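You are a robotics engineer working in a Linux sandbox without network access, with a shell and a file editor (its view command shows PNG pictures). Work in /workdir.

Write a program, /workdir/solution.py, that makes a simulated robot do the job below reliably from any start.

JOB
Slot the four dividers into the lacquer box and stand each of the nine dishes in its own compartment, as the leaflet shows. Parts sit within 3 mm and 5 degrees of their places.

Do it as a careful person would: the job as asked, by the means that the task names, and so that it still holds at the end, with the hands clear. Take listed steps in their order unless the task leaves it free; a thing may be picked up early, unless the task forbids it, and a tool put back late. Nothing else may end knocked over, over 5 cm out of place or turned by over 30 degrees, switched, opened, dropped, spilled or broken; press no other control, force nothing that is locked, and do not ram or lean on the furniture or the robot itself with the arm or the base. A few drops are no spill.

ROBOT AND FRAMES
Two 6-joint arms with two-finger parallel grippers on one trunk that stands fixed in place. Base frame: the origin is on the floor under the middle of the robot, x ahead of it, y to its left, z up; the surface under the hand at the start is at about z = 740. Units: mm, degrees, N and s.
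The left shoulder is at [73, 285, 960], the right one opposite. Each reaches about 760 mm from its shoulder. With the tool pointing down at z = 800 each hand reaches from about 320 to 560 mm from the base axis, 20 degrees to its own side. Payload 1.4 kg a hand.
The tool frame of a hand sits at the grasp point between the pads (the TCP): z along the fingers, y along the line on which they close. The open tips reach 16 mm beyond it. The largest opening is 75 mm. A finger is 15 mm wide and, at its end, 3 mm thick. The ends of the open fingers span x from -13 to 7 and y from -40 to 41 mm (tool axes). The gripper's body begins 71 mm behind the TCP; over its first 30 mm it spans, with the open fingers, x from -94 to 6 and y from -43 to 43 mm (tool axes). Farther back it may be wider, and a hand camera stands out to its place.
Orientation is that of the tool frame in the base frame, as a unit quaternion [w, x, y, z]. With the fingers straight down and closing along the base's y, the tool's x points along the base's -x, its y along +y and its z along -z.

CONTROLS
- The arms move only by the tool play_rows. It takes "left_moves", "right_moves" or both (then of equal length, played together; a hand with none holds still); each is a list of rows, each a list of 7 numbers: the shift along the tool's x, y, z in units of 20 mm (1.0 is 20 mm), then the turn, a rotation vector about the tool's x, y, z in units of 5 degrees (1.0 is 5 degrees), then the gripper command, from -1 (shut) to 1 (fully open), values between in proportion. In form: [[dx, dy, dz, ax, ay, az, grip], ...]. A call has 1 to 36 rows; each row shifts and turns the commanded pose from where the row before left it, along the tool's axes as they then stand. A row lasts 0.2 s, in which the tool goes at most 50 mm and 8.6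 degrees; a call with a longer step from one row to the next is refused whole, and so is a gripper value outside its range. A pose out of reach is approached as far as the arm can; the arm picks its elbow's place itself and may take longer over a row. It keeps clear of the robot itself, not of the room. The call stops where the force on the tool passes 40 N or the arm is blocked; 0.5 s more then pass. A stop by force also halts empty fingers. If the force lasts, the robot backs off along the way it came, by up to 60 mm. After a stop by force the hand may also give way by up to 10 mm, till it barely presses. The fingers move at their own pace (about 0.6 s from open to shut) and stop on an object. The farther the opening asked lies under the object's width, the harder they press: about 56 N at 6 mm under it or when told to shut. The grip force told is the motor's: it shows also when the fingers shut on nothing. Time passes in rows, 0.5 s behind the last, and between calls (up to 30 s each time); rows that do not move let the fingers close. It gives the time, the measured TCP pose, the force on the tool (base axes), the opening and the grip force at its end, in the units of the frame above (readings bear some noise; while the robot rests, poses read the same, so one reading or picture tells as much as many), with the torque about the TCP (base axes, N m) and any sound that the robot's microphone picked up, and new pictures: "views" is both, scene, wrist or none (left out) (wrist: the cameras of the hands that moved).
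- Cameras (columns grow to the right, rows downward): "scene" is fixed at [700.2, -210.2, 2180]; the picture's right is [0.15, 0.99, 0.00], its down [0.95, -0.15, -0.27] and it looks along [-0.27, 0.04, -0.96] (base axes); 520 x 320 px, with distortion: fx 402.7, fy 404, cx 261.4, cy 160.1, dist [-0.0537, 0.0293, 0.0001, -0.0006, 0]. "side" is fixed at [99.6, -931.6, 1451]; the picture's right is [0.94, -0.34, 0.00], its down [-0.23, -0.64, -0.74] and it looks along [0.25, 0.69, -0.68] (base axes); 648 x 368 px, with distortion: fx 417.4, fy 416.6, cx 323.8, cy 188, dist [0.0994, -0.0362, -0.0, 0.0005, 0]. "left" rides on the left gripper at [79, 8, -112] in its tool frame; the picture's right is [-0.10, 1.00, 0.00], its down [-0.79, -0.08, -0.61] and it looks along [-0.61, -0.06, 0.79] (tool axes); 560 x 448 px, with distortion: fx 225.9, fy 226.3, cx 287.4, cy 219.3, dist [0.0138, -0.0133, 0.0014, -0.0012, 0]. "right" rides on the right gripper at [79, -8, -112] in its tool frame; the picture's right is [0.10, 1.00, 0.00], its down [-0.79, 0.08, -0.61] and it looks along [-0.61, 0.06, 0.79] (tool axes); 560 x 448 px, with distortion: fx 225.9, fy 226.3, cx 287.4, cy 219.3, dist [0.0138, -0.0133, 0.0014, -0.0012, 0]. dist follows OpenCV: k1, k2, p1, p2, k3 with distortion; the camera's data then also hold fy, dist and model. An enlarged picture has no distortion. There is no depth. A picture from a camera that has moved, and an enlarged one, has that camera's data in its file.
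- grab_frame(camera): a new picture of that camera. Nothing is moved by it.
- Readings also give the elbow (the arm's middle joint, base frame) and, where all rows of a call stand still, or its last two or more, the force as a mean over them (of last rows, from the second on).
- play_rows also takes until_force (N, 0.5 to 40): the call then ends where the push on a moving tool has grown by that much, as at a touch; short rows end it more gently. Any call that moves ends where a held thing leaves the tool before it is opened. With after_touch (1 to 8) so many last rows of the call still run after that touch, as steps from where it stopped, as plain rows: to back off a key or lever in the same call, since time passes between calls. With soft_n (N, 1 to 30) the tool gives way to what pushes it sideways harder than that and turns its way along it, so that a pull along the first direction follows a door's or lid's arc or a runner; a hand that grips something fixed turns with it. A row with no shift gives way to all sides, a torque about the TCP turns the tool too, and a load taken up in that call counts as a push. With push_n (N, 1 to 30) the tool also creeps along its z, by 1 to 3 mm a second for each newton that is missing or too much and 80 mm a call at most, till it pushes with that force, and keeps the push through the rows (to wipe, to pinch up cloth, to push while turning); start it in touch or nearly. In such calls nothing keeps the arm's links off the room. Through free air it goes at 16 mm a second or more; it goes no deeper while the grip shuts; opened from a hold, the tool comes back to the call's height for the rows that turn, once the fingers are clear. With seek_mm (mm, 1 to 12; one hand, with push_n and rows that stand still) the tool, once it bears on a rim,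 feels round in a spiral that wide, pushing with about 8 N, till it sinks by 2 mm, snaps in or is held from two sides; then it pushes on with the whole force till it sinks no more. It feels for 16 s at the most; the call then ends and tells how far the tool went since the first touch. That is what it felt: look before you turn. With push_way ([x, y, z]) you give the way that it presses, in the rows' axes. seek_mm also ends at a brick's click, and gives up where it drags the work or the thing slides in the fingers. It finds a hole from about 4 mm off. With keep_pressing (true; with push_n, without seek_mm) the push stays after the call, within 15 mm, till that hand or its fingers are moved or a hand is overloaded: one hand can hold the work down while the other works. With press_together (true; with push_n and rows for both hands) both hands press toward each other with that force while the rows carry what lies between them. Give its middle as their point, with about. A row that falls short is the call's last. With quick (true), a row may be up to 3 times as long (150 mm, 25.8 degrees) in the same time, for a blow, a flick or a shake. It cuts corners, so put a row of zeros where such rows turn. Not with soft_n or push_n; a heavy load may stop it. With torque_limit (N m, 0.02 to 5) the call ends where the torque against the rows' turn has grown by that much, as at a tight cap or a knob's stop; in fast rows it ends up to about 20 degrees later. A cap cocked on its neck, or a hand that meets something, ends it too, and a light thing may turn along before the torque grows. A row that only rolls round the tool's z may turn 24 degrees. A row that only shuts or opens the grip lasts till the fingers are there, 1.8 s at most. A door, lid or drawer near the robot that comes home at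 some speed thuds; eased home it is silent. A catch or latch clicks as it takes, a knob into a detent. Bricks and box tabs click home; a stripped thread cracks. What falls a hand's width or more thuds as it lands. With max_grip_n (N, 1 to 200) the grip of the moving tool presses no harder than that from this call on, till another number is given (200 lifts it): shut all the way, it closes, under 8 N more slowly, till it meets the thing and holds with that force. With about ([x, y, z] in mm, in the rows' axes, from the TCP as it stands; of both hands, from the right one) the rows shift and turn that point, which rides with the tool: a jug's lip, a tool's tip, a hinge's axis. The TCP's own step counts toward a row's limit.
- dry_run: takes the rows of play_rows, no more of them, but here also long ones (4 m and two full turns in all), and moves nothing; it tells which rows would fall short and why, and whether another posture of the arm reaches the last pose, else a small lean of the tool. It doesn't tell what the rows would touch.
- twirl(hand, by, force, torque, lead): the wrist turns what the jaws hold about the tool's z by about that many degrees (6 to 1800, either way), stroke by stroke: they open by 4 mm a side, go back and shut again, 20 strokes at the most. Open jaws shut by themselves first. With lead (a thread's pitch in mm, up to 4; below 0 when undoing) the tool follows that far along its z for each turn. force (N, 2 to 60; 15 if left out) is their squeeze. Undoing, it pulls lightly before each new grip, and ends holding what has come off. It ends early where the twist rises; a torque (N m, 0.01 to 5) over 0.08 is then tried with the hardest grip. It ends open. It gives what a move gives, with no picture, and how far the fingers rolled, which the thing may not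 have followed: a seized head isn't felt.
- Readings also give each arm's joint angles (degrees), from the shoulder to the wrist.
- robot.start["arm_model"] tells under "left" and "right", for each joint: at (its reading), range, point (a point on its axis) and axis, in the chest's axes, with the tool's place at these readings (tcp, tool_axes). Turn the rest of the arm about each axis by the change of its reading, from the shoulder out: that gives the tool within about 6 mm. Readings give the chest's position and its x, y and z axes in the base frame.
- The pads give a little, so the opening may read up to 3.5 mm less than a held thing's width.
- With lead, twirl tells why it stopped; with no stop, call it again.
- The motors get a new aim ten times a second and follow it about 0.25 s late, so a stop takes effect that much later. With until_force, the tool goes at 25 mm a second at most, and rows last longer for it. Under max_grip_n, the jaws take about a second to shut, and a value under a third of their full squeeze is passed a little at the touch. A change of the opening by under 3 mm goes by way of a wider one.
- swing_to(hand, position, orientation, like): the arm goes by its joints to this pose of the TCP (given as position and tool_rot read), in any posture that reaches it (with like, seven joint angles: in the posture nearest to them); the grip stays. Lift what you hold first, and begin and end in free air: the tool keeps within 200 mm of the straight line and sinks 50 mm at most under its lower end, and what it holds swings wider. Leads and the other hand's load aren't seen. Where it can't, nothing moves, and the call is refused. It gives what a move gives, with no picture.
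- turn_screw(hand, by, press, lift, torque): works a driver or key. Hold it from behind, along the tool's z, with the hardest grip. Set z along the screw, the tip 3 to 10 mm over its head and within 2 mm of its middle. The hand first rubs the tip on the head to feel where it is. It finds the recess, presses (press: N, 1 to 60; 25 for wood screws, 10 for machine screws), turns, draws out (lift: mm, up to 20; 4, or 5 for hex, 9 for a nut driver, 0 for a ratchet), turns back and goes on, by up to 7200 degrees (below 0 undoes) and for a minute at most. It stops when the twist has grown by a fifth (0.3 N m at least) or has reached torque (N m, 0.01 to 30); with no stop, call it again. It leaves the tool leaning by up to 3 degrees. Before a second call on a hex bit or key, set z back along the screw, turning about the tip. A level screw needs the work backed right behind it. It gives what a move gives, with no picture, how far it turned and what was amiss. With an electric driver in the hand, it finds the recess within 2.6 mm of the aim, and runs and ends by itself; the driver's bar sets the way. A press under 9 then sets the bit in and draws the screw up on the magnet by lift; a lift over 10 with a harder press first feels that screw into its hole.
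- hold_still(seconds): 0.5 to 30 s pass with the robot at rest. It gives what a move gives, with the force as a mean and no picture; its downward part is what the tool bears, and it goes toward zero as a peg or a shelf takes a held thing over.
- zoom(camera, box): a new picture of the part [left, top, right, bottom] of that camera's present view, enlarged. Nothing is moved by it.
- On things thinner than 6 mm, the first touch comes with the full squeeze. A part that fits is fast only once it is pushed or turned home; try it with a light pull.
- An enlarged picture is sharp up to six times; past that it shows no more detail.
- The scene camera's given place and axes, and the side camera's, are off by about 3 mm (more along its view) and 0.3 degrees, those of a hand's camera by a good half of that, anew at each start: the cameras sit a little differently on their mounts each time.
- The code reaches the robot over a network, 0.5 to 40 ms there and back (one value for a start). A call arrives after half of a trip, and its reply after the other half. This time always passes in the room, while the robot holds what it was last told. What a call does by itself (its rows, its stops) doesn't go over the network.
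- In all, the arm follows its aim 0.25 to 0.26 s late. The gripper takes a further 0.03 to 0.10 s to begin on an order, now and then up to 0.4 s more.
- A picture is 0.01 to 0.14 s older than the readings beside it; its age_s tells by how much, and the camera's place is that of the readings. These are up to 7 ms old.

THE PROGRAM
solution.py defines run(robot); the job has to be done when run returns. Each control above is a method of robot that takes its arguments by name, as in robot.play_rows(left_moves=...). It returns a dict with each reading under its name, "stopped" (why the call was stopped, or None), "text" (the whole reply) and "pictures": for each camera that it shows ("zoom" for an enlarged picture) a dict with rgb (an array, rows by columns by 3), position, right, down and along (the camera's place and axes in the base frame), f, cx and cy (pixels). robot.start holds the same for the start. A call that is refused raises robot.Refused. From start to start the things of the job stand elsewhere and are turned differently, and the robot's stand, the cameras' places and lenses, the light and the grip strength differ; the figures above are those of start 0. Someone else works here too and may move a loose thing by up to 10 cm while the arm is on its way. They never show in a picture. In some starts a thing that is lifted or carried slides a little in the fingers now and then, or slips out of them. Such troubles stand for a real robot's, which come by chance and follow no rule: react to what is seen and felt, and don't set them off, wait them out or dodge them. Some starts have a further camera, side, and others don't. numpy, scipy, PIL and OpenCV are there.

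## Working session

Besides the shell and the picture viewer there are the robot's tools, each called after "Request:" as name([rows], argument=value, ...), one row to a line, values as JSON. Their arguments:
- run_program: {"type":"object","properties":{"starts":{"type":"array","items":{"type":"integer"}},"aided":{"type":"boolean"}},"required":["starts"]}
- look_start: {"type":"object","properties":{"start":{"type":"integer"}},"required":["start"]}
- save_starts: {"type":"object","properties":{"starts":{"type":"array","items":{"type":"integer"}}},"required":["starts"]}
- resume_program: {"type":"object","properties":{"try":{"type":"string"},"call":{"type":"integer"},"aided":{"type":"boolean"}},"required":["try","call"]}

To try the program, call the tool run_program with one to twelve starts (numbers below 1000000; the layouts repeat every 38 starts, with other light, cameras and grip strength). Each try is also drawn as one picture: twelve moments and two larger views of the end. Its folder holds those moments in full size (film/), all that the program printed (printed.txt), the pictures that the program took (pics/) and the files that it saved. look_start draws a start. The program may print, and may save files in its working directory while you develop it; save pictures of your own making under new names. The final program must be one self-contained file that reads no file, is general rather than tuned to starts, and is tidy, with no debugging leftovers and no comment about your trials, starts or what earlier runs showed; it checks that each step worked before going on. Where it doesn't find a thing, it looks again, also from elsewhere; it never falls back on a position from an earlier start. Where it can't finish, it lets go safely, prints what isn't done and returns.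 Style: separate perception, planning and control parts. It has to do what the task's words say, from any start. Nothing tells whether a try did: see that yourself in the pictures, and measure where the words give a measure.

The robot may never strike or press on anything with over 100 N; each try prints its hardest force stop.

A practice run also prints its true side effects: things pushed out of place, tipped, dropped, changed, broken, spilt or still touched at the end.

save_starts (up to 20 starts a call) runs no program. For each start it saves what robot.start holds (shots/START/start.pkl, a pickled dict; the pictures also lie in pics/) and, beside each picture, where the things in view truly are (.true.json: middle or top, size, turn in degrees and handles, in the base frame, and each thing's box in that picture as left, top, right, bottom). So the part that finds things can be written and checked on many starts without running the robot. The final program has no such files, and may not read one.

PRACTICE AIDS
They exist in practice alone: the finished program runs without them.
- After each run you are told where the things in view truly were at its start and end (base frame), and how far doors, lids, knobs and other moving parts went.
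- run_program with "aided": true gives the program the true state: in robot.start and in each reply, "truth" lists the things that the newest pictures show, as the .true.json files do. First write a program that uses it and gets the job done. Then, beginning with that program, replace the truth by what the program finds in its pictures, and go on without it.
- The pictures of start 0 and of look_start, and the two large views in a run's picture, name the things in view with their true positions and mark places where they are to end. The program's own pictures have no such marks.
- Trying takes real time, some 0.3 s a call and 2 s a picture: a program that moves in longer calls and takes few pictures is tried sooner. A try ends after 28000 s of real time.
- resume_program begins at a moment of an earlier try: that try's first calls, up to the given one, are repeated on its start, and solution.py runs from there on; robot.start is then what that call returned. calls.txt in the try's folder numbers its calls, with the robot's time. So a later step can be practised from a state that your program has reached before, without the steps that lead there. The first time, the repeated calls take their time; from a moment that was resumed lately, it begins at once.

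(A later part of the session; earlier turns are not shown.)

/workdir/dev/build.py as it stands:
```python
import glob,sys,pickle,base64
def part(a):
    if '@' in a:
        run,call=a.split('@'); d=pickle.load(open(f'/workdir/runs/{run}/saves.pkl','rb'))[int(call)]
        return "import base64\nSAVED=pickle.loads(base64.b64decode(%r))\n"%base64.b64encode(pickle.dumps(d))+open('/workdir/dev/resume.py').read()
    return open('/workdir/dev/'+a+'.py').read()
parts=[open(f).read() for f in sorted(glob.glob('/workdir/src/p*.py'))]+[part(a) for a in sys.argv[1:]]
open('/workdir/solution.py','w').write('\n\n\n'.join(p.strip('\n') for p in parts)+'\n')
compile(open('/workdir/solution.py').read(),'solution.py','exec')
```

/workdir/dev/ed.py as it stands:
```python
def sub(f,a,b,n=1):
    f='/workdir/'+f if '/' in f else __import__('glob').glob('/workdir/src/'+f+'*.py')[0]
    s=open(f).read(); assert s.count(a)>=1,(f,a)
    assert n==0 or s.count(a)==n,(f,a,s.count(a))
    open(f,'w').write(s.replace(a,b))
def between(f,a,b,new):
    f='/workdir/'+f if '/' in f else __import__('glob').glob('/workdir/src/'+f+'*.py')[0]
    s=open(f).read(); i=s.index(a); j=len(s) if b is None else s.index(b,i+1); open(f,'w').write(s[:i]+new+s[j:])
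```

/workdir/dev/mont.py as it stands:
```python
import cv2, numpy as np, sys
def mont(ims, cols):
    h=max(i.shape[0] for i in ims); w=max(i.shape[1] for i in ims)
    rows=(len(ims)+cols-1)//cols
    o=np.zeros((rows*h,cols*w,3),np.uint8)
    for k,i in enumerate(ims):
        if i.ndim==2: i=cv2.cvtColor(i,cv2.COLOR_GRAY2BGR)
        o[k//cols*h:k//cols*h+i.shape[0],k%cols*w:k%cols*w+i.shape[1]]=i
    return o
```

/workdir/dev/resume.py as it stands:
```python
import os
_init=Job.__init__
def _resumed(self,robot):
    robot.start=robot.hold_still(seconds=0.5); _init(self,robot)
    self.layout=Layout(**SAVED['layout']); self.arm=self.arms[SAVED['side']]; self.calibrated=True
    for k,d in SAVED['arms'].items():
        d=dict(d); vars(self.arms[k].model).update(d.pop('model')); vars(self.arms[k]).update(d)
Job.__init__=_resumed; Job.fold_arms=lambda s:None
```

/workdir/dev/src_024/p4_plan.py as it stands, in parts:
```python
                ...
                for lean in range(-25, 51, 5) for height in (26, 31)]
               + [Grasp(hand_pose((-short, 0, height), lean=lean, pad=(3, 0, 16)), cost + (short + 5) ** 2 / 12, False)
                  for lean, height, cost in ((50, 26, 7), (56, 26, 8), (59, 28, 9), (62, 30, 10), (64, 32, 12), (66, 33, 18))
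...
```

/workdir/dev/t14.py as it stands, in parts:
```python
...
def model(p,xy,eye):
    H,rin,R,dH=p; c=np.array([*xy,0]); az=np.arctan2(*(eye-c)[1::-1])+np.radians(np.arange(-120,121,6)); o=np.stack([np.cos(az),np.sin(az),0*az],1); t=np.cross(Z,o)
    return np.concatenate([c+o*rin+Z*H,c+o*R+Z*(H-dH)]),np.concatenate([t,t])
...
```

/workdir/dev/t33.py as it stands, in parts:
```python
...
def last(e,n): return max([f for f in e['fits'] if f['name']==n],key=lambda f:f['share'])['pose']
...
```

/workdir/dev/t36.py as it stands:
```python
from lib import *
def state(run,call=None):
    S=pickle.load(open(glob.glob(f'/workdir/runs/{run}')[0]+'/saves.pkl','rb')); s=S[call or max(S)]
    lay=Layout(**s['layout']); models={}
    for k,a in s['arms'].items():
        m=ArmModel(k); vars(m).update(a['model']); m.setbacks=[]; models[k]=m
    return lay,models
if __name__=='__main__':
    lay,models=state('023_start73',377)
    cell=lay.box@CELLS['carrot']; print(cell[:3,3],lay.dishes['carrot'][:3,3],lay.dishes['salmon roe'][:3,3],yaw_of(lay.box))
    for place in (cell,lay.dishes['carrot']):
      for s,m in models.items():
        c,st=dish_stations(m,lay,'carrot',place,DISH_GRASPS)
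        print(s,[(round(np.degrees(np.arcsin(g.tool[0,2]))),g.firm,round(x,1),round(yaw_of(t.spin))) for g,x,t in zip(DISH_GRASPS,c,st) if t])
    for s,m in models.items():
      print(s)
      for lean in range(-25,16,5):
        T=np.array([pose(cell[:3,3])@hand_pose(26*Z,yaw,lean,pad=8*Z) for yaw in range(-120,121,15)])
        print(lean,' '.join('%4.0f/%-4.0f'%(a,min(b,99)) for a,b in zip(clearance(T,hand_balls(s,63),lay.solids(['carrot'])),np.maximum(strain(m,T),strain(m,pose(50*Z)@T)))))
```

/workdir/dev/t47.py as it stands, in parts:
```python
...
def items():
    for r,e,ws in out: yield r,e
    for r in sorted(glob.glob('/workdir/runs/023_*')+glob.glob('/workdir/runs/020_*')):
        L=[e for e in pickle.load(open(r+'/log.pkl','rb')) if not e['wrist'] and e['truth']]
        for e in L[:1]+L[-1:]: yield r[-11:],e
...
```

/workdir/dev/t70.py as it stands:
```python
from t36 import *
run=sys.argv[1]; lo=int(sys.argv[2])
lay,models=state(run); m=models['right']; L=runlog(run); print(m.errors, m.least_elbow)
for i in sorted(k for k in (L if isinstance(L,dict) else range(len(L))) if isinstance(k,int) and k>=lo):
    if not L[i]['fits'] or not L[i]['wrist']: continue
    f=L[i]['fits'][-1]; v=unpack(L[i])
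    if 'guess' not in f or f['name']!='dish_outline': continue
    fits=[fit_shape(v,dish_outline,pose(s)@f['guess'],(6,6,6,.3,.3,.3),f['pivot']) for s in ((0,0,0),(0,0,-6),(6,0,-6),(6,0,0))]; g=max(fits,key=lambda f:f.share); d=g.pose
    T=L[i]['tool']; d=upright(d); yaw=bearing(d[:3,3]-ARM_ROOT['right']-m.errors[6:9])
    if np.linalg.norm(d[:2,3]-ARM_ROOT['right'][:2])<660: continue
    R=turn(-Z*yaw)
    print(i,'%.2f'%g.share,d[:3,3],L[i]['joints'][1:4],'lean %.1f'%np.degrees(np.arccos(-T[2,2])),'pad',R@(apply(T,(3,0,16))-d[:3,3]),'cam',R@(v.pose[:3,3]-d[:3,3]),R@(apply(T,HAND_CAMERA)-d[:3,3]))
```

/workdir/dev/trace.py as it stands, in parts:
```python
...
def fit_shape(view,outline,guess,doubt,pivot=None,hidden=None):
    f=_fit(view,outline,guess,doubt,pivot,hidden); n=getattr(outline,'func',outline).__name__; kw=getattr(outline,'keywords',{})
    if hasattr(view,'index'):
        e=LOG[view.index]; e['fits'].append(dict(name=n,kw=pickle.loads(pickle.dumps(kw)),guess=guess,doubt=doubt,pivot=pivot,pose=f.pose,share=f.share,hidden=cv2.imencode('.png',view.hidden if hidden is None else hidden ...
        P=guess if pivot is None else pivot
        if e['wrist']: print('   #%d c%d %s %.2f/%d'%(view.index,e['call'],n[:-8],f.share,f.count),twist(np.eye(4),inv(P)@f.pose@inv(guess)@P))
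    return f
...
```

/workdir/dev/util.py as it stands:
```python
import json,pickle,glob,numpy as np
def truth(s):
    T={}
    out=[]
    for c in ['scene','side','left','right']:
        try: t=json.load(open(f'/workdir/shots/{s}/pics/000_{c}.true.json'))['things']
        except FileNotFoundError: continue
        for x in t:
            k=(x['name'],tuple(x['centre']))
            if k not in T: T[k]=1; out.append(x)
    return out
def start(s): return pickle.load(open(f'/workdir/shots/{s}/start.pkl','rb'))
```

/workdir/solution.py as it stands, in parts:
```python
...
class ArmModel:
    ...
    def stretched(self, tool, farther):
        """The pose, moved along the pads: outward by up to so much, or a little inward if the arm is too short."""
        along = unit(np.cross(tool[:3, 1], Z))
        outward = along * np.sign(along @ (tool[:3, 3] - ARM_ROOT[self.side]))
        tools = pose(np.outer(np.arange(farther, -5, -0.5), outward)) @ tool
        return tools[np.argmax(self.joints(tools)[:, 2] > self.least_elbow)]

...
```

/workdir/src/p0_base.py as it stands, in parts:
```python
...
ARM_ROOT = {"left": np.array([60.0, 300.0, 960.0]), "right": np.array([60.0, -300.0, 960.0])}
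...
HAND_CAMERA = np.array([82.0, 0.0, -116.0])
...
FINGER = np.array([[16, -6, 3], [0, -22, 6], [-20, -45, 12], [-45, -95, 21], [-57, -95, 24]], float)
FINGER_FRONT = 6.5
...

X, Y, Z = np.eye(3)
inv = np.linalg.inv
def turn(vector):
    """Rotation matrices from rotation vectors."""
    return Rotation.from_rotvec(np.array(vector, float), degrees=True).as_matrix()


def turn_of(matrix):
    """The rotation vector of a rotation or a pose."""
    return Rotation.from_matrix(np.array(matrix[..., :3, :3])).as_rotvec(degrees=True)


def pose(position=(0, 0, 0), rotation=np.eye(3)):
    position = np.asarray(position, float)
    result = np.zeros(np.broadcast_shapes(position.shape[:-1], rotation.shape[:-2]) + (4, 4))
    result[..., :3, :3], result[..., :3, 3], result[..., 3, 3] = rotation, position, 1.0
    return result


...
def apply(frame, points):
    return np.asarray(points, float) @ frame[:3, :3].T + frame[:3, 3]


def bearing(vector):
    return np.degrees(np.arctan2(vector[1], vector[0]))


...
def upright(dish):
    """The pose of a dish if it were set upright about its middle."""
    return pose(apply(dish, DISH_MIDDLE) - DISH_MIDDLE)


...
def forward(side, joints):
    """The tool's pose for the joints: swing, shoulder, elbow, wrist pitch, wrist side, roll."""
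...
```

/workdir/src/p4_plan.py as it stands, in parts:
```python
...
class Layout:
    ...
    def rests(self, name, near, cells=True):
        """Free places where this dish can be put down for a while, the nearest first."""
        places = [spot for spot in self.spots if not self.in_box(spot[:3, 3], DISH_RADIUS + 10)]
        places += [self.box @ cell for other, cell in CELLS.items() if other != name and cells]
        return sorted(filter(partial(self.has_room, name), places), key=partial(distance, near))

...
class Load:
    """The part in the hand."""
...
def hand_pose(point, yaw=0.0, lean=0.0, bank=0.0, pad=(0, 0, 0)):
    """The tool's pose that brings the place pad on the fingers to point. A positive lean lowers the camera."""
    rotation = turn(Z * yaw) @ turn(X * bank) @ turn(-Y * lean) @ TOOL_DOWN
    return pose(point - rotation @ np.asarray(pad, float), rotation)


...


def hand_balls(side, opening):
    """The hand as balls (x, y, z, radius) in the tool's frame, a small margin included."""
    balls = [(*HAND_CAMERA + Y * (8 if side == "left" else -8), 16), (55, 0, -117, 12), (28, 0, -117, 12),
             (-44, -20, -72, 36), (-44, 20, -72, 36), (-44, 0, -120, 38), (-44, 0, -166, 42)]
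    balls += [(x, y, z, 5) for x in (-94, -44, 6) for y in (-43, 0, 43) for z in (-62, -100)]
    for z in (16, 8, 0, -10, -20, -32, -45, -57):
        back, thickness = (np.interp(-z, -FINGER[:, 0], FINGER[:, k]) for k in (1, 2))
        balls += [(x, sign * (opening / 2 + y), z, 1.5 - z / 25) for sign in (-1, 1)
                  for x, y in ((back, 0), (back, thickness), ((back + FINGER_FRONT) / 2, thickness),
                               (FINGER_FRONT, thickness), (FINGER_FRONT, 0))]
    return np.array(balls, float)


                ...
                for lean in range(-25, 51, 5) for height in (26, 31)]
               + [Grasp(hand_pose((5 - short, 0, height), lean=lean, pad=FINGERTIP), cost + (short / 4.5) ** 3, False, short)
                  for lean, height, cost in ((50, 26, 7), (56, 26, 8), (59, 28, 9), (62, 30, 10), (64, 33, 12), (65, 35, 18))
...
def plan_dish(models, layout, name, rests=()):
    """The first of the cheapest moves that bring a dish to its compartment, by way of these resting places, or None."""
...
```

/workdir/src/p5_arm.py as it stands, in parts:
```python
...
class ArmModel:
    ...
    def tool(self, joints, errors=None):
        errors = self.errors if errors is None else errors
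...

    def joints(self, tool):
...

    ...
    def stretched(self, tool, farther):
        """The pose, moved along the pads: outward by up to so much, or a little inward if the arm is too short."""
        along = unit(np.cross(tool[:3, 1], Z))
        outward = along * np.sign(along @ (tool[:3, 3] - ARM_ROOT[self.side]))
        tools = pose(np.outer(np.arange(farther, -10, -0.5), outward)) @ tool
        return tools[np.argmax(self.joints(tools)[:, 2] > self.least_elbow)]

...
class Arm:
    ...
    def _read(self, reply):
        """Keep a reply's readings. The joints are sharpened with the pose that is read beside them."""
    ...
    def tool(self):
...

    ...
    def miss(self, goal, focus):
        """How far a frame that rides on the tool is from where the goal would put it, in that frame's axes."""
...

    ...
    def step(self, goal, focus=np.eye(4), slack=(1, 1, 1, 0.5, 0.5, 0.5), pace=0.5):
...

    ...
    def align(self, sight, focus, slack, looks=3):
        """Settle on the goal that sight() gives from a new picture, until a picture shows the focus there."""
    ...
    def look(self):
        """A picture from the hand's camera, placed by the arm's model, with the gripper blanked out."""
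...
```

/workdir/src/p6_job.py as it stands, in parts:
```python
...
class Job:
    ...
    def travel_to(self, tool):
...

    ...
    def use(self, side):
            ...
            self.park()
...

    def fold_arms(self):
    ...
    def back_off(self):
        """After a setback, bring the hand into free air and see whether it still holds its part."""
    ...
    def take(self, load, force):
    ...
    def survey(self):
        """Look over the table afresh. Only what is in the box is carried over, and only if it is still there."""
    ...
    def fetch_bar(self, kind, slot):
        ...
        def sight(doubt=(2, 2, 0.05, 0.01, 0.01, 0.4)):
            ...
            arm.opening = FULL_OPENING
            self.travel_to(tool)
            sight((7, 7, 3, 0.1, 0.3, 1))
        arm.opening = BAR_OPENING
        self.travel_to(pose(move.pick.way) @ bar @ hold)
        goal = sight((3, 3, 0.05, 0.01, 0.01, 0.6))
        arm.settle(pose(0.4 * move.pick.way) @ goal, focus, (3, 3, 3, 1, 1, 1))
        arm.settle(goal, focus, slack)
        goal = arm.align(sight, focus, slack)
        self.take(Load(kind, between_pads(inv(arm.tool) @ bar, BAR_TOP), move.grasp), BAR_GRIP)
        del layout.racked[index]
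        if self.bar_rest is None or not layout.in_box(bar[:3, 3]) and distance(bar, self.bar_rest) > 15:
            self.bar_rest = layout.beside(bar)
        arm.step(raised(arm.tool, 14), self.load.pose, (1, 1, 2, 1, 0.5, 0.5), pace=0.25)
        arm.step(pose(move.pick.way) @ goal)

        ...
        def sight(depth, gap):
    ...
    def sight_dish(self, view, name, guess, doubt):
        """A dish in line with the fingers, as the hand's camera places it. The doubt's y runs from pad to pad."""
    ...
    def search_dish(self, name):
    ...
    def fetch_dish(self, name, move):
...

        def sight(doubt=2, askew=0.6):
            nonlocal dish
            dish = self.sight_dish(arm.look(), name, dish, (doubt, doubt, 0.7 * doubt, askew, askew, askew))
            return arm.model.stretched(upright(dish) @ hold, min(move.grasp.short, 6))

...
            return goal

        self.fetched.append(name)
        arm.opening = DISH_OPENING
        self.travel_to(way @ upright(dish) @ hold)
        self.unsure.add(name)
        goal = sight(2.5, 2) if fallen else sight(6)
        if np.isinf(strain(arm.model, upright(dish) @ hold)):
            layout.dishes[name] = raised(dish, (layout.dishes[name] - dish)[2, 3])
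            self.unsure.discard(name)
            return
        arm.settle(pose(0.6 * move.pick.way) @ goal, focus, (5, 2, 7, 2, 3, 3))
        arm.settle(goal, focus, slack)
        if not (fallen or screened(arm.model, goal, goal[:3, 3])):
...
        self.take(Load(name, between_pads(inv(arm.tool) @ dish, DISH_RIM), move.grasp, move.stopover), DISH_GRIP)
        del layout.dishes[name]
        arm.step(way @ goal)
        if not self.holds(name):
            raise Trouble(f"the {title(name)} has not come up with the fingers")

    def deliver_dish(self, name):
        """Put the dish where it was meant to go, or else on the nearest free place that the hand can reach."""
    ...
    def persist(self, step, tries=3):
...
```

```bash
cd /workdir/dev; rm -rf src_bak_2200; cp -r ../src src_bak_2200; python3 - <<'E'
from ed import *
between('p6','''        def sight(doubt=2, askew=0.6):
            nonlocal dish
            dish = self.sight_dish(arm.look(), name, dish, (doubt, doubt, 0.7''','''        self.fetched.append(name)''','''        def sight(doubt=2, askew=0.6):
            nonlocal dish
            dish = self.sight_dish(arm.look(), name, dish, (doubt, doubt, 0.7 * doubt, askew, askew, askew))
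            return arm.model.stretched(upright(dish) @ hold, min(move.grasp.short, 6))

        def correct():
            """If the hand stays high, its camera has come down on something, and the fingers dip over that."""
            nonlocal goal, hold
            before, goal = goal, sight()
            high = min(arm.miss(aim, focus)[2] for aim in (before, goal))
            if high > 2.5:
                hold = dipped(hold, min(high, 8))
                goal = arm.model.stretched(upright(dish) @ hold, 0)
            return goal

''')
sub('p6','''            goal = arm.align(sight, focus, slack)
        self.take(Load(name''','''            goal = arm.align(correct, focus, slack)
        self.take(Load(name''')
sub('p4','''def hand_balls(side''','''def dipped(tool, height):
    """The tool's pose, turned about the fingertips so that the camera comes this much higher."""
    return tool @ pose(FINGERTIP, turn(Y * np.degrees(height / np.linalg.norm(HAND_CAMERA - FINGERTIP)) * SIGN)) @ pose(-FINGERTIP)


def hand_balls(side''')
sub('p4','pad=(3, 0, 16))','pad=FINGERTIP)')
sub('p0','FINGER_FRONT = 6.5\n','FINGER_FRONT = 6.5\nFINGERTIP = np.array([3.0, 0.0, 16.0])\n')
sub('p5','np.arange(farther, -5, -0.5)','np.arange(farther, -10, -0.5)')
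E
python3 - <<'E'
import sys; sys.path.insert(0,'/workdir/dev')
import lib
from lib import *
for s in (1,-1):
    lib.SIGN=s
    T=hand_pose((0,0,33),lean=64,pad=FINGERTIP); D=dipped(T,6); print(s,apply(T,HAND_CAMERA),apply(D,HAND_CAMERA),apply(D,FINGERTIP))
E
```

```text
1 [-153.27    0.     19.86] [-153.67    0.     25.85] [ 0.  0. 33.]
-1 [-153.27    0.     19.86] [-152.64    0.     13.89] [ 0.  0. 33.]
```

```bash
cd /workdir/dev; python3 - <<'E'
from ed import *
sub('p4',' * SIGN))','))')
E
cat > fartest.py <<'E'
def _run(robot):
    J=Job(robot); J.fold_arms(); J.survey(); J.persist(J.calibrate); L=J.layout
    far=lambda n:min(np.hypot(*(J.layout.dishes[n][:2,3]-r[:2])) for r in ARM_ROOT.values())
    name=max(L.dishes,key=far); print('FAR',name,L.dishes[name][:3,3],round(far(name)),'e',J.models['right'].errors[1:4].sum().round(1),J.models['right'].errors[6].round(1))
    misses=0
    for _ in range(12):
        try:
            L=J.layout
            if name in J.unsure: J.search_dish(name); continue
            mv=plan_dish(J.models,L,name,L.rests(name,L.dishes[name])[:45])
            if mv is None: print('RESULT no plan'); return
            J.fetch_dish(name,mv)
            if J.load: J.deliver_dish(name); print('RESULT ok after',misses,'misses'); return
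        except (Trouble,robot.Refused):
            misses+=1
            if misses>2: break
            J.back_off(); J.survey()
    print('RESULT failed')
E
cd ..; python3 dev/build.py trace fartest
```

```text
(no output)
```

Request:
run_program(starts=[120,126,142,164,180,202], aided=true)

```text
start 120: the program ran to its end; ended at 330 s after 167 calls; force stops 0; side effects: osechi tray right is still touched; picture: runs/036_start120/film.png
truly, at the start (base frame, mm): lacquer box middle [415.0, -40.0, 755.0], turned -94.0 degrees; plain divider middle [465.0, 268.0, 755.0], turned 2.0 degrees; black divider middle [463.0, 318.0, 755.0], turned 2.0 degrees; plain divider middle [469.0, 168.0, 755.0], turned 2.0 degrees; black divider middle [467.0, 218.0, 755.0], turned 2.0 degrees; black bean dish middle [370.0, -228.0, 764.0], turned -57.0 degrees; egg roll dish middle [522.0, -230.0, 764.0], turned 175.0 degrees; kelp roll dish middle [466.0, -554.0, 760.0], turned -168.0 degrees; fish cake dish middle [390.0, -520.0, 760.0], turned -80.0 degrees; prawn dish middle [562.0, -348.0, 764.0], turned 174.0 degrees; chestnut dish middle [448.0, -333.0, 764.0], turned -20.0 degrees; lotus root dish middle [661.0, -533.0, 760.0], turned 26.0 degrees; salmon roe dish middle [366.0, -332.0, 764.0], turned 49.0 degrees; carrot dish middle [779.0, -320.0, 760.0], turned -56.0 degrees; divider tray middle [466.0, 243.0, 746.0], turned -88.0 degrees; serving tray middle [465.0, -325.0, 746.0], turned -90.0 degrees
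truly, at the end (base frame, mm): lacquer box middle [415.0, -40.0, 755.0], turned -94.0 degrees; plain divider middle [465.0, 268.0, 755.0], turned 2.0 degrees; black divider middle [463.0, 318.0, 755.0], turned 2.0 degrees; plain divider middle [469.0, 168.0, 755.0], turned 2.0 degrees; black divider middle [467.0, 218.0, 755.0], turned 2.0 degrees; black bean dish middle [370.0, -228.0, 764.0], turned -58.0 degrees; egg roll dish middle [522.0, -230.0, 764.0], turned 175.0 degrees; kelp roll dish middle [466.0, -554.0, 760.0], turned -168.0 degrees; fish cake dish middle [390.0, -520.0, 760.0], turned -80.0 degrees; prawn dish middle [562.0, -348.0, 764.0], turned 174.0 degrees; chestnut dish middle [448.0, -333.0, 764.0], turned -20.0 degrees; lotus root dish middle [661.0, -533.0, 760.0], turned 26.0 degrees; salmon roe dish middle [366.0, -332.0, 764.0], turned 49.0 degrees; carrot dish middle [779.0, -320.0, 760.0], turned -56.0 degrees; lacquer box leaflet middle [746.0, -28.0, 873.0], turned -90.0 degrees; serving tray middle [465.0, -325.0, 746.0], turned -90.0 degrees

start 126: the program ran to its end; ended at 185 s after 85 calls; force stops 0; side effects: none; picture: runs/036_start126/film.png
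truly, at the start (base frame, mm): lacquer box middle [446.0, -6.0, 755.0], turned -91.0 degrees; plain divider middle [515.0, 310.0, 755.0], turned 0.0 degrees; black divider middle [515.0, 360.0, 755.0], turned 0.0 degrees; plain divider middle [515.0, 210.0, 755.0], turned 0.0 degrees; black divider middle [515.0, 260.0, 755.0], turned 0.0 degrees; black bean dish middle [572.0, -478.0, 760.0], turned -38.0 degrees; egg roll dish middle [428.0, -196.0, 764.0], turned -23.0 degrees; kelp roll dish middle [383.0, -280.0, 764.0], turned 99.0 degrees; fish cake dish middle [801.0, -270.0, 760.0], turned -99.0 degrees; prawn dish middle [523.0, -372.0, 764.0], turned 43.0 degrees; chestnut dish middle [550.0, -285.0, 764.0], turned 125.0 degrees; lotus root dish middle [428.0, -363.0, 764.0], turned -112.0 degrees; salmon roe dish middle [515.0, -193.0, 764.0], turned 169.0 degrees; carrot dish middle [636.0, -2.0, 760.0], turned -89.0 degrees; divider tray middle [515.0, 285.0, 746.0], turned -90.0 degrees; serving tray middle [515.0, -275.0, 746.0], turned -90.0 degrees
truly, at the end (base frame, mm): lacquer box middle [446.0, -6.0, 755.0], turned -91.0 degrees; plain divider middle [515.0, 310.0, 755.0], turned 0.0 degrees; black divider middle [515.0, 360.0, 755.0], turned 0.0 degrees; plain divider middle [515.0, 210.0, 755.0], turned 0.0 degrees; black divider middle [515.0, 260.0, 755.0], turned 0.0 degrees; black bean dish middle [572.0, -478.0, 760.0], turned -38.0 degrees; egg roll dish middle [428.0, -196.0, 764.0], turned -23.0 degrees; kelp roll dish middle [383.0, -280.0, 764.0], turned 99.0 degrees; fish cake dish middle [620.0, -230.0, 764.0], turned -88.0 degrees; prawn dish middle [523.0, -372.0, 764.0], turned 43.0 degrees; chestnut dish middle [550.0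, -285.0, 764.0], turned 125.0 degrees; lotus root dish middle [428.0, -363.0, 764.0], turned -112.0 degrees; salmon roe dish middle [515.0, -193.0, 764.0], turned 169.0 degrees; carrot dish middle [636.0, -2.0, 760.0], turned -89.0 degrees; serving tray middle [515.0, -275.0, 746.0], turned -90.0 degrees; lacquer box leaflet middle [797.0, 32.0, 873.0], turned -89.0 degrees

start 142: the program ran to its end; ended at 203 s after 90 calls; force stops 0; side effects: none; picture: runs/036_start142/film.png
truly, at the start (base frame, mm): lacquer box middle [404.0, -47.0, 755.0], turned -92.0 degrees; plain divider middle [461.0, 265.0, 755.0], turned 3.0 degrees; black divider middle [458.0, 315.0, 755.0], turned 3.0 degrees; plain divider middle [466.0, 166.0, 755.0], turned 3.0 degrees; black divider middle [463.0, 215.0, 755.0], turned 3.0 degrees; black bean dish middle [793.0, -356.0, 760.0], turned -21.0 degrees; egg roll dish middle [577.0, -54.0, 760.0], turned 96.0 degrees; kelp roll dish middle [552.0, -546.0, 760.0], turned 169.0 degrees; fish cake dish middle [450.0, -522.0, 760.0], turned 16.0 degrees; prawn dish middle [280.0, -284.0, 762.0], turned -64.0 degrees; chestnut dish middle [565.0, -325.0, 764.0], turned 95.0 degrees; lotus root dish middle [418.0, -389.0, 764.0], turned 167.0 degrees; salmon roe dish middle [475.0, -228.0, 764.0], turned -63.0 degrees; carrot dish middle [565.0, -411.0, 764.0], turned 122.0 degrees; divider tray middle [462.0, 240.0, 746.0], turned -87.0 degrees; serving tray middle [465.0, -325.0, 746.0], turned -90.0 degrees
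truly, at the end (base frame, mm): lacquer box middle [404.0, -47.0, 755.0], turned -92.0 degrees; plain divider middle [461.0, 265.0, 755.0], turned 3.0 degrees; black divider middle [458.0, 315.0, 755.0], turned 3.0 degrees; plain divider middle [466.0, 166.0, 755.0], turned 3.0 degrees; black divider middle [463.0, 215.0, 755.0], turned 3.0 degrees; black bean dish middle [675.0, -362.0, 760.0], turned -22.0 degrees; egg roll dish middle [577.0, -54.0, 760.0], turned 96.0 degrees; kelp roll dish middle [552.0, -546.0, 760.0], turned 169.0 degrees; fish cake dish middle [450.0, -522.0, 760.0], turned 16.0 degrees; prawn dish middle [280.0, -284.0, 762.0], turned -64.0 degrees; chestnut dish middle [565.0, -325.0, 764.0], turned 95.0 degrees; lotus root dish middle [418.0, -389.0, 764.0], turned 167.0 degrees; salmon roe dish middle [475.0, -228.0, 764.0], turned -63.0 degrees; carrot dish middle [565.0, -411.0, 764.0], turned 122.0 degrees; serving tray middle [465.0, -325.0, 746.0], turned -90.0 degrees; lacquer box leaflet middle [745.0, -45.0, 873.0], turned -90.0 degrees

start 164: the program ran to its end; ended at 182 s after 83 calls; force stops 0; side effects: none; picture: runs/036_start164/film.png
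truly, at the start (base frame, mm): lacquer box middle [446.0, -6.0, 755.0], turned -91.0 degrees; plain divider middle [515.0, 310.0, 755.0], turned 0.0 degrees; black divider middle [515.0, 360.0, 755.0], turned 0.0 degrees; plain divider middle [515.0, 210.0, 755.0], turned 0.0 degrees; black divider middle [515.0, 260.0, 755.0], turned 0.0 degrees; black bean dish middle [571.0, -478.0, 760.0], turned -38.0 degrees; egg roll dish middle [428.0, -196.0, 764.0], turned -23.0 degrees; kelp roll dish middle [383.0, -280.0, 764.0], turned 99.0 degrees; fish cake dish middle [801.0, -270.0, 760.0], turned -99.0 degrees; prawn dish middle [523.0, -372.0, 764.0], turned 43.0 degrees; chestnut dish middle [550.0, -285.0, 764.0], turned 125.0 degrees; lotus root dish middle [428.0, -363.0, 764.0], turned -112.0 degrees; salmon roe dish middle [515.0, -193.0, 764.0], turned 169.0 degrees; carrot dish middle [636.0, -2.0, 760.0], turned -89.0 degrees; serving tray middle [515.0, -275.0, 746.0], turned -90.0 degrees; divider tray middle [515.0, 285.0, 746.0], turned -90.0 degrees
truly, at the end (base frame, mm): lacquer box middle [446.0, -6.0, 755.0], turned -91.0 degrees; plain divider middle [515.0, 310.0, 755.0], turned 0.0 degrees; black divider middle [515.0, 360.0, 755.0], turned 0.0 degrees; plain divider middle [515.0, 210.0, 755.0], turned 0.0 degrees; black divider middle [515.0, 260.0, 755.0], turned 0.0 degrees; black bean dish middle [571.0, -478.0, 760.0], turned -38.0 degrees; egg roll dish middle [428.0, -196.0, 764.0], turned -23.0 degrees; kelp roll dish middle [383.0, -280.0, 764.0], turned 99.0 degrees; fish cake dish middle [616.0, -229.0, 764.0], turned -89.0 degrees; prawn dish middle [523.0, -372.0, 764.0], turned 43.0 degrees; chestnut dish middle [550.0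, -285.0, 764.0], turned 125.0 degrees; lotus root dish middle [428.0, -363.0, 764.0], turned -112.0 degrees; salmon roe dish middle [515.0, -193.0, 764.0], turned 169.0 degrees; carrot dish middle [636.0, -2.0, 760.0], turned -89.0 degrees; serving tray middle [515.0, -275.0, 746.0], turned -90.0 degrees; lacquer box leaflet middle [797.0, 31.0, 873.0], turned -89.0 degrees

start 180: the program ran to its end; ended at 189 s after 83 calls; force stops 0; side effects: none; picture: runs/036_start180/film.png
truly, at the start (base frame, mm): lacquer box middle [404.0, -47.0, 755.0], turned -92.0 degrees; plain divider middle [461.0, 265.0, 755.0], turned 3.0 degrees; black divider middle [458.0, 315.0, 755.0], turned 3.0 degrees; plain divider middle [466.0, 166.0, 755.0], turned 3.0 degrees; black divider middle [463.0, 215.0, 755.0], turned 3.0 degrees; black bean dish middle [793.0, -356.0, 760.0], turned -21.0 degrees; egg roll dish middle [577.0, -54.0, 760.0], turned 96.0 degrees; kelp roll dish middle [552.0, -546.0, 760.0], turned 169.0 degrees; fish cake dish middle [450.0, -522.0, 760.0], turned 16.0 degrees; prawn dish middle [280.0, -284.0, 762.0], turned -64.0 degrees; chestnut dish middle [565.0, -325.0, 764.0], turned 95.0 degrees; lotus root dish middle [418.0, -389.0, 764.0], turned 167.0 degrees; salmon roe dish middle [475.0, -228.0, 764.0], turned -63.0 degrees; carrot dish middle [565.0, -411.0, 764.0], turned 122.0 degrees; divider tray middle [462.0, 240.0, 746.0], turned -87.0 degrees; serving tray middle [465.0, -325.0, 746.0], turned -90.0 degrees
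truly, at the end (base frame, mm): lacquer box middle [404.0, -47.0, 755.0], turned -92.0 degrees; plain divider middle [461.0, 265.0, 755.0], turned 3.0 degrees; black divider middle [458.0, 315.0, 755.0], turned 3.0 degrees; plain divider middle [466.0, 166.0, 755.0], turned 3.0 degrees; black divider middle [463.0, 215.0, 755.0], turned 3.0 degrees; black bean dish middle [677.0, -362.0, 760.0], turned -24.0 degrees; egg roll dish middle [577.0, -54.0, 760.0], turned 96.0 degrees; kelp roll dish middle [552.0, -546.0, 760.0], turned 169.0 degrees; fish cake dish middle [450.0, -522.0, 760.0], turned 16.0 degrees; prawn dish middle [280.0, -284.0, 762.0], turned -64.0 degrees; chestnut dish middle [565.0, -325.0, 764.0], turned 95.0 degrees; lotus root dish middle [418.0, -389.0, 764.0], turned 167.0 degrees; salmon roe dish middle [475.0, -228.0, 764.0], turned -63.0 degrees; carrot dish middle [565.0, -411.0, 764.0], turned 122.0 degrees; serving tray middle [465.0, -325.0, 746.0], turned -90.0 degrees; lacquer box leaflet middle [745.0, -45.0, 873.0], turned -90.0 degrees

start 202: the program ran to its end; ended at 188 s after 87 calls; force stops 0; side effects: none; picture: runs/036_start202/film.png
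truly, at the start (base frame, mm): lacquer box middle [446.0, -6.0, 755.0], turned -91.0 degrees; plain divider middle [515.0, 310.0, 755.0], turned 0.0 degrees; black divider middle [515.0, 360.0, 755.0], turned 0.0 degrees; plain divider middle [515.0, 210.0, 755.0], turned 0.0 degrees; black divider middle [515.0, 260.0, 755.0], turned 0.0 degrees; black bean dish middle [572.0, -478.0, 760.0], turned -38.0 degrees; egg roll dish middle [428.0, -196.0, 764.0], turned -23.0 degrees; kelp roll dish middle [383.0, -280.0, 764.0], turned 99.0 degrees; fish cake dish middle [801.0, -270.0, 760.0], turned -99.0 degrees; prawn dish middle [523.0, -372.0, 764.0], turned 43.0 degrees; chestnut dish middle [550.0, -285.0, 764.0], turned 125.0 degrees; lotus root dish middle [428.0, -363.0, 764.0], turned -112.0 degrees; salmon roe dish middle [515.0, -193.0, 764.0], turned 169.0 degrees; carrot dish middle [636.0, -2.0, 760.0], turned -89.0 degrees; serving tray middle [515.0, -275.0, 746.0], turned -90.0 degrees; divider tray middle [515.0, 285.0, 746.0], turned -90.0 degrees
truly, at the end (base frame, mm): lacquer box middle [446.0, -6.0, 755.0], turned -91.0 degrees; plain divider middle [515.0, 310.0, 755.0], turned 0.0 degrees; black divider middle [515.0, 360.0, 755.0], turned 0.0 degrees; plain divider middle [515.0, 210.0, 755.0], turned 0.0 degrees; black divider middle [515.0, 260.0, 755.0], turned 0.0 degrees; black bean dish middle [572.0, -478.0, 760.0], turned -38.0 degrees; egg roll dish middle [428.0, -196.0, 764.0], turned -23.0 degrees; kelp roll dish middle [383.0, -280.0, 764.0], turned 99.0 degrees; fish cake dish middle [615.0, -230.0, 764.0], turned -88.0 degrees; prawn dish middle [523.0, -372.0, 764.0], turned 43.0 degrees; chestnut dish middle [550.0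, -285.0, 764.0], turned 125.0 degrees; lotus root dish middle [428.0, -363.0, 764.0], turned -112.0 degrees; salmon roe dish middle [515.0, -193.0, 764.0], turned 169.0 degrees; carrot dish middle [636.0, -2.0, 760.0], turned -89.0 degrees; serving tray middle [515.0, -275.0, 746.0], turned -90.0 degrees; lacquer box leaflet middle [797.0, 32.0, 873.0], turned -89.0 degrees
```

```bash
cd /workdir; grep -hE "^FAR|RESULT|TROUBLE" runs/036_*/printed.txt | cut -c1-150; sed -n '/^FAR/,$p' runs/036_start120/printed.txt | cut -c1-170 | head -120; cd dev; python3 t70.py 036_start120 17
```

```text
FAR carrot [ 778.89 -314.8   742.  ] 719 e -3.4 -14.5
TROUBLE c86 the right arm cannot reach there [ 766. -314.  780.] 63.1
TROUBLE c129 the right arm cannot reach there [ 772. -315.  786.] 63.1
TROUBLE c167 the hand's camera does not show the carrot dish where it was [ 772. -312.  779.] 63.1
RESULT failed
FAR fish cake [ 796.65 -260.28  742.  ] 738 e 2.3 3.7
RESULT ok after 0 misses
FAR black bean [ 790.3  -359.81  742.  ] 733 e -1.1 -6.4
RESULT ok after 0 misses
FAR fish cake [ 795.16 -270.86  742.  ] 736 e 2.3 3.2
RESULT ok after 0 misses
FAR black bean [ 794.52 -352.89  742.  ] 736 e -1.1 -3.3
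RESULT ok after 0 misses
FAR fish cake [ 792.78 -271.02  742.  ] 733 e 2.4 1.1
RESULT ok after 0 misses
FAR carrot [ 778.89 -314.8   742.  ] 719 e -3.4 -14.5
 PLAN spin 0 right lean 62 cost 33.9 firm 0 yaw 0 at [-3.66  0.   36.4 ] via [ 676. -316.  742.]
FETCH_DISH carrot c63
   #18 c67 dish 0.92/159 [ 7.87 -1.65  3.26 -0.25  1.18  0.  ]
 PLAN spin 0 right lean 64 cost 37.5 firm 0 yaw 0 at [-3.88  0.   39.2 ] via [ 676. -316.  742.]
FETCH_DISH carrot c67
   #19 c69 dish 0.89/159 [ 2.31  0.02 -0.04 -0.08  0.64 -0.  ]
 PLAN spin 0 right lean 64 cost 39.3 firm 0 yaw 0 at [-6.88  0.   39.2 ] via [ 676. -316.  742.]
FETCH_DISH carrot c69
   #20 c71 dish 0.89/149 [-0.82  1.13 -0.11 -0.05  0.07 -0.01]
      step [-0.07  4.46 -2.64 -0.64  0.01 -0.41] miss [ 0.61 -0.86 -2.43  0.17  0.31 -0.07] F [ 3.  1. -2.]
      step [-0.07  5.01 -4.18 -1.57  0.49  0.39] miss [ 2.93 -0.71  3.53  0.01 -0.44  0.47] F [ 2. -0.  0.]
      step [-0.01 -0.6  -0.1   0.69  0.32  0.01] miss [ 3.28  0.11  9.45  0.14 -0.46  0.75] F [-4.  1.  1.]
      step [0.02 0.6  0.11 0.22 0.01 0.32] miss [ 0.62  0.2   0.33 -0.1   0.46  0.91] F [-1.  1.  2.]
   #21 c76 dish 0.97/122 [ 4.54 -1.81 -2.58  0.22 -0.14 -0.01]
      step [ 0.   -2.87  5.1  -3.52 -0.82 -0.51] miss [ 2.91 -0.22 11.03 -0.05 -0.82 -0.05] F [ 3. -0.  0.]
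      step [ 0.01  2.26 -3.61  1.61 -0.08  0.  ] miss [ 3.25 -0.33  5.51 -0.07 -0.55 -0.11] F [ 6. -0.  2.]
      step [ 0.01 -2.77  5.02 -2.38 -0.   -0.29] miss [ 1.86  0.05  8.89  0.19 -0.68 -0.23] F [-1. -0.  3.]
      step [ 0.07  1.17 -2.13  0.67  0.01  0.19] miss [ 3.46  0.75  8.69  0.01 -0.97 -0.07] F [2. 0. 2.]
   #22 c81 dish 0.93/121 [-1.95  1.37  0.65  0.    0.73 -0.  ]
      step [-0.09 -1.02 -0.22  5.28  0.21  0.4 ] miss [ 0.29 -1.13  3.64 -0.13  0.09  0.2 ] F [-6.  0.  2.]
      step [ 0.    2.66 -3.55  2.33  0.38 -0.11] miss [-2.29  0.25 -9.76  0.18  1.52  0.5 ] F [-1.  0.  0.]
      step [-0.04 -1.71  2.6  -1.8  -0.08  0.21] miss [-0.68 -0.71 -2.62 -0.08  0.61  0.48] F [ 2.  1. -2.]
      step [ 0.15  0.21 -0.59  0.91  0.1  -0.01] miss [-1.8   1.59 -3.72 -0.02  1.13  0.72] F [-2. -0.  2.]
   #23 c86 dish 0.95/123 [ 3.69 -0.35 -0.63 -0.41 -0.29  0.02]
TROUBLE c86 the right arm cannot reach there [ 766. -314.  780.] 63.1
SURVEY #24 c100 box [416.29 -34.89] -4.5 bars 4 + 0 dishes 9 placed 0 leaflet True
SEARCH_DISH carrot c100
EXAMINE carrot c110
 STRAY #26 carrot [ 778.89 -314.79  768.  ] (array([ 781.04, -319.08,  762.4 ]), 2, array([0.03, 0.  , 1.  ])) [779.0, -320.0, 760.0] 0
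 PLAN spin 0 right lean 64 cost 36.2 firm 0 yaw 0 at [-3.88  0.   39.2 ] via [ 676. -316.  742.]
FETCH_DISH carrot c113
   #27 c115 dish 0.92/158 [ 2.6   3.39 -1.47 -0.22  0.47  0.01]
      step [ 0.25  5.75 -6.23  1.2   0.07 -0.31] miss [-3.05  0.62 -5.94  0.1   0.88  0.42] F [-5. -0.  0.]
      step [ 0.02  2.47  0.14 -2.9  -0.39  0.01] miss [-3.09 -0.26  2.35 -0.09  0.6   0.1 ] F [1. 0. 2.]
      step [ 0.01 -0.45  0.58 -1.48 -0.1  -0.02] miss [ 0.12 -0.51  8.73 -0.16 -0.75  0.01] F [ 2. -1.  3.]
      step [-0.    0.15  0.22  0.1  -0.   -0.08] miss [-1.35 -0.49  4.65 -0.08 -0.27 -0.03] F [-5.  2.  4.]
      step [-0.06 -0.64  1.28 -0.7  -0.01 -0.01] miss [-2.   -1.21  5.04 -0.08 -0.33 -0.1 ] F [-0.  0.  4.]
      step [ 0.04  2.53 -5.2   2.48  0.11  0.08] miss [ 1.29 -0.56  5.64 -0.11 -0.52  0.07] F [ 3. -1.  0.]
   #28 c122 dish 0.98/122 [ 6.01  0.02 -0.9   0.11 -0.14 -0.  ]
      step [ 0.02 -0.4  -0.19  3.51  0.21 -0.  ] miss [-0.8   0.61  0.42  0.08  0.3   0.29] F [-6.  1.  2.]
   #29 c124 dish 0.96/122 [-0.67  0.37 -2.08 -0.2   0.2   0.01]
      step [-0.09  1.2  -1.3   0.31  0.    0.12] miss [-0.82 -0.98 -3.3  -0.02  0.51  0.26] F [ 5.  1. -1.]
      step [ 0.01 -1.57  1.92 -1.89  0.18  0.01] miss [ 2.4  -0.4   7.93  0.   -1.04  0.44] F [-3.  0.  2.]
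      step [ 0.01  0.75 -0.54  1.26  0.   -0.02] miss [-1.16 -0.05 -1.74  0.08  0.44  0.45] F [-0. -1.  1.]
      step [ 0.05 -0.78  1.03 -1.57  0.01  0.03] miss [ 1.78  0.53  5.43  0.   -0.88  0.52] F [-5.  2.  2.]
   #30 c129 dish 0.56/122 [ 5.05 -0.22  0.34  0.01 -0.3   0.  ]
   #30 c129 dish 0.57/122 [ 3.14 -0.27  0.58 -0.04 -0.13  0.  ]
   #30 c129 dish 0.57/122 [ 3.32 -0.27  1.75  0.05  0.31 -0.  ]
   #30 c129 dish 0.56/122 [ 2.14 -0.25  0.46  0.04 -0.26 -0.  ]
   #30 c129 dish 0.43/123 [-0.12  0.69  1.43 -0.26 -0.03 -0.  ]
   #30 c129 dish 0.42/123 [ 0.96 -1.54  0.71 -0.26  0.23 -0.01]
   #30 c129 dish 0.45/122 [-0.22  0.39  1.02 -0.08  0.14 -0.  ]
   #30 c129 dish 0.47/122 [ 1.17  0.32 -0.48 -0.25 -0.29  0.01]
   #30 c129 dish 0.31/122 [ 0.65  0.56  0.2   0.02  0.82 -0.01]
TROUBLE c129 the right arm cannot reach there [ 772. -315.  786.] 63.1
SURVEY #31 c143 box [416.29 -34.89] -4.5 bars 4 + 0 dishes 9 placed 0 leaflet True
SEARCH_DISH carrot c143
EXAMINE carrot c153
 STRAY #33 carrot [ 778.89 -314.79  768.  ] (array([ 782.53, -317.26,  762.08]), 0, array([0., 0., 1.])) [779.0, -320.0, 760.0] 0
 PLAN spin 0 right lean 64 cost 38.6 firm 0 yaw -9 at [-3.88  0.   39.2 ] via [ 676. -316.  742.]
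FETCH_DISH carrot c156
   #34 c158 dish 0.89/159 [ 2.29  2.25  0.52 -0.25  1.2   0.01]
 PLAN spin 0 right lean 64 cost 40.6 firm 0 yaw -9 at [-6.88  0.   39.2 ] via [ 676. -316.  742.]
FETCH_DISH carrot c158
   #35 c160 dish 0.84/159 [ 0.21  1.36 -0.46 -0.03  0.53 -0.  ]
      step [-0.08  1.9   0.49 -3.31  0.7   0.01] miss [-0.08 -1.11  2.46  0.1  -0.7   0.32] F [ 4. -0. -2.]
      step [-0.04  2.81  0.12 -2.98  0.3   0.19] miss [-0.65 -1.01  7.05  0.07 -0.73  0.63] F [ 3. -0.  1.]
      step [-0.05  0.07  0.18 -0.3   0.3   0.1 ] miss [-0.68 -0.77  5.78  0.11 -0.76  0.9 ] F [-3. -0.  1.]
      step [ 0.01 -0.01 -0.01 -0.01  0.11  0.09] miss [-0.64 -0.36  5.99  0.09 -0.78  1.05] F [-2.  1.  2.]
      step [ 0.07 -0.66  1.32 -0.7  -0.03  0.  ] miss [-1.57  0.31  6.3   0.07 -0.82  1.09] F [0. 0. 2.]
      step [ 0.02  4.23 -7.37  4.93 -0.29 -0.11] miss [-2.27 -0.29 -5.81 -0.26  0.92  0.81] F [-3.  0.  0.]
   #36 c167 dish 0.49/122 [-4.13 -1.72 -5.06  0.03 -0.05 -0.  ]
   #36 c167 dish 0.19/123 [-1.73 -1.46 -0.78  0.14  0.01 -0.  ]
   #36 c167 dish 0.17/123 [-1.68 -1.44 -0.24 -0.34  0.33  0.01]
   #36 c167 dish 0.15/123 [ 0.57 -0.17 -0.1   0.47 -0.09 -0.02]
   #36 c167 dish 0.20/123 [-0.77 -1.56 -0.77  0.32 -0.15  0.02]
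   #36 c167 dish 0.17/122 [ 1.5  -2.21 -0.1   0.28 -0.26 -0.03]
   #36 c167 dish 0.19/123 [-1.79  0.41 -0.79  0.35  0.   -0.04]
   #36 c167 dish 0.15/123 [-1.79 -1.49 -0.03  0.03  0.2   0.  ]
   #36 c167 dish 0.44/123 [-1.69 -1.59 -2.66  0.42 -0.6  -0.01]
TROUBLE c167 the hand's camera does not show the carrot dish where it was [ 772. -312.  779.] 63.1
RESULT failed
                                                                                                                                                                          
[ -0.06  -0.16   0.14  -3.36  -0.19  -1.72 -14.47   3.72  -1.4   -0.67   0.03  -0.24  -0.1    0.28   0.03] 24.0
18 0.93 [ 786.32 -316.42  745.63] [79.4  30.62 11.12] lean 62.0 pad [-6.03  1.51 74.48] cam [-154.04  -11.54   67.86] [-159.59   -3.62   66.77]
19 0.89 [ 788.85 -316.39  742.15] [82.41 26.   11.09] lean 63.6 pad [-1.16 -0.59 77.19] cam [-149.04  -12.23   66.36] [-154.47   -4.26   65.12]
20 0.87 [ 788.2  -315.25  741.91] [81.21 25.91 11.12] lean 64.9 pad [ 2.5  -0.31 93.34] cam [-145.05  -12.68   79.25] [-150.49   -4.74   77.86]
21 0.97 [ 793.06 -316.98  739.24] [90.68 19.1   9.81] lean 63.5 pad [-3.79  1.91 35.92] cam [-151.43  -12.66   25.27] [-157.02   -4.8    24.02]
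22 0.94 [ 790.76 -315.63  740.07] [88.47 23.48  6.19] lean 65.0 pad [ 1.14 -0.58 41.02] cam [-146.44  -12.32   26.66] [-151.85   -4.36   25.3 ]
23 0.94 [ 794.89 -315.92  739.23] [88.62 21.71 12.9 ] lean 59.9 pad [-16.18   1.54  29.98] cam [-164.27  -12.3    28.76] [-169.89   -4.41   27.86]
27 0.92 [ 783.64 -315.69  741.06] [78.   33.99  7.29] lean 63.8 pad [-0.61 -2.99 83.53] cam [-148.36  -15.64   72.13] [-153.84   -7.72   70.83]
28 0.98 [ 790.   -315.63  739.98] [87.81 24.8   5.99] lean 64.5 pad [ 0.17 -0.6  39.64] cam [-147.47  -12.75   26.46] [-152.92   -4.81   25.12]
29 0.96 [ 789.14 -315.27  737.98] [87.41 24.61  9.5 ] lean 61.6 pad [-6.64  0.1  35.47] cam [-154.73  -12.51   29.81] [-160.25   -4.58   28.77]
30 0.93 [ 793.91 -315.46  745.09] [87.02 25.71  7.61] lean 62.8 pad [-8.7   0.55 31.31] cam [-156.59  -12.67   22.6 ] [-162.13   -4.76   21.43]
34 0.86 [ 784.88 -315.41  742.96] [79.81 30.52  9.12] lean 64.0 pad [-0.81 -1.7  80.97] cam [-148.38   12.46   69.  ] [-152.35   21.25   67.75]
35 0.84 [ 785.55 -314.13  741.77] [80.19 29.79  9.69] lean 63.9 pad [-1.75 -2.39 81.3 ] cam [-149.31   12.29   69.85] [-153.24   21.09   68.53]
36 0.93 [ 784.04 -315.47  728.94] [88.53 24.53  7.32] lean 63.1 pad [ 0.17  1.34 39.78] cam [-147.79   13.12   30.34] [-151.92   21.84   29.11]
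```

```bash
cd /workdir; python3 - <<'E'
import glob,re,collections,numpy as np
D=collections.defaultdict(dict)
for f in sorted(glob.glob('runs/0[2-3]*/printed.txt')):
    s=int(f.split('start')[1].split('/')[0]); t=open(f).read()
    m=re.findall(r'CAL right \d+ \[([^\]]*)\]',t); l=re.findall(r'CAL left \d+ \[([^\]]*)\]',t)
    if m and l:
        e=np.array(m[-1].split(),float); g=np.array(l[-1].split(),float); D[s%38][s]=(round(e[1:4].sum(),1),round(g[1:4].sum(),1))
for k in sorted(D): print(k,' '.join('%d:%s/%s'%(s,*v) for s,v in D[k].items()))
E
```

```text
0 114:-2.3/6.4
1 39:0.0/2.9 115:0.0/3.0
2 116:4.4/0.4
3 117:1.3/-2.6
4 42:-1.9/2.2 118:-1.9/2.1
5 43:0.6/1.7 119:0.5/1.6
6 44:-3.3/3.7 120:-3.4/3.7
7 45:4.6/0.3 83:4.5/0.4 121:4.4/0.4
8 46:5.6/2.5 122:5.5/2.4
9 47:1.4/4.2 123:1.6/4.2
10 48:1.6/1.1 124:1.6/1.2
11 49:5.2/-0.4 125:5.4/-0.5
12 88:2.4/0.8 50:2.3/0.8 126:2.3/0.7 164:2.3/0.7 202:2.4/0.7
13 51:-0.2/1.5
14 52:0.9/5.1
15 53:-4.3/3.7
16 54:2.8/-2.8
18 56:2.3/-1.8
19 57:5.1/3.2
20 58:2.6/-0.3
21 59:0.7/2.5
22 60:-0.8/-0.9
23 61:2.0/-1.9
24 100:4.2/-2.4
25 63:1.0/-1.2
26 64:-0.5/-0.5
27 65:1.9/3.0
28 66:-1.0/-0.1 104:-0.9/-0.2 142:-1.1/-0.1 180:-1.1/-0.2
29 67:2.7/2.0
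30 68:-0.4/-2.4
31 69:-1.0/1.1
32 70:1.8/-3.0
33 71:0.7/-1.8
34 72:-4.2/1.3
35 73:2.5/-0.1
36 74:2.1/1.8
37 75:0.4/-1.2
```

```bash
cd /workdir/dev; cat > stretch.py <<'E'
def _run(robot):
    J=Job(robot); J.fold_arms(); J.survey(); J.persist(J.calibrate); L=J.layout
    print(robot.start['arm_model']['right'])
    far=lambda n:min(np.hypot(*(J.layout.dishes[n][:2,3]-r[:2])) for r in ARM_ROOT.values())
    name=max(L.dishes,key=far); dish=L.dishes[name]; arm=J.use('right'); m=arm.model
    yaw=bearing(dish[:3,3]-ARM_ROOT['right']-m.errors[6:9]); R=turn(-Z*yaw)
    T=np.array([dish@hand_pose(R.T@(-s,0,75),yaw=yaw,lean=60,pad=FINGERTIP) for s in np.arange(-10,60,.5)]); T=T[np.argmax(m.joints(T)[:,2]>42)]
    arm.opening=75; J.travel_to(T); q=m.joints(T); last=[dish]
    def see(tag):
        v=arm.look(); i=v.index; del v.index
        fits=[fit_shape(v,dish_outline,pose(R.T@s)@last[0],(7,7,7,.3,.3,.3)) for s in ((0,0,0),(0,0,-9),(0,0,9),(-10,0,0),(-10,0,9),(-10,0,-9),(0,0,-18),(0,0,18))]; g=max(fits,key=lambda f:f.share)
        if g.share>.6: last[0]=upright(g.pose)
        print('RESULT #%d'%i,tag,'%.2f'%g.share,arm.joints[1:4],'dish',upright(g.pose)[:3,3],'pad',R@(apply(arm.tool,FINGERTIP)-upright(g.pose)[:3,3]),'lean %.1f'%np.degrees(np.arccos(-arm.tool[2,2])),arm.force)
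    see('start')
    for elbow in (36,30,26,23,21,19,18,17,16,15,14.3,13.8):
        aim=q+(elbow-q[2])*np.array([0,-.489,1,-.511,0,0]); goal=forward('right',aim); step=inv(arm.command)@goal; arm.command=goal
        r=robot.play_rows(right_moves=[(step[:3,3]/20).tolist()+(turn_of(step)/5).tolist()+[1]]+[[0]*6+[1]]*3); arm._read(r); print(r['right_position'],r['right_joint angles'],goal[:3,3],[v for k,v in r.items() if 'reach' in k],r['stopped']); see(elbow)
    for k in (1,2,3,4,5,5,5,-10,-10,-10,-10):
        d=arm.command[:3,:3].T@R.T@(k,0,0)
        r=robot.play_rows(right_moves=[(d/20).tolist()+[0,0,0,1]]+[[0]*6+[1]]*3); arm._read(r); print(r['right_position'],r['right_joint angles'],[v for k,v in r.items() if 'reach' in k],r['stopped']); see('+%d'%k)
E
cd ..; python3 dev/build.py trace stretch
```

```text
(no output)
```

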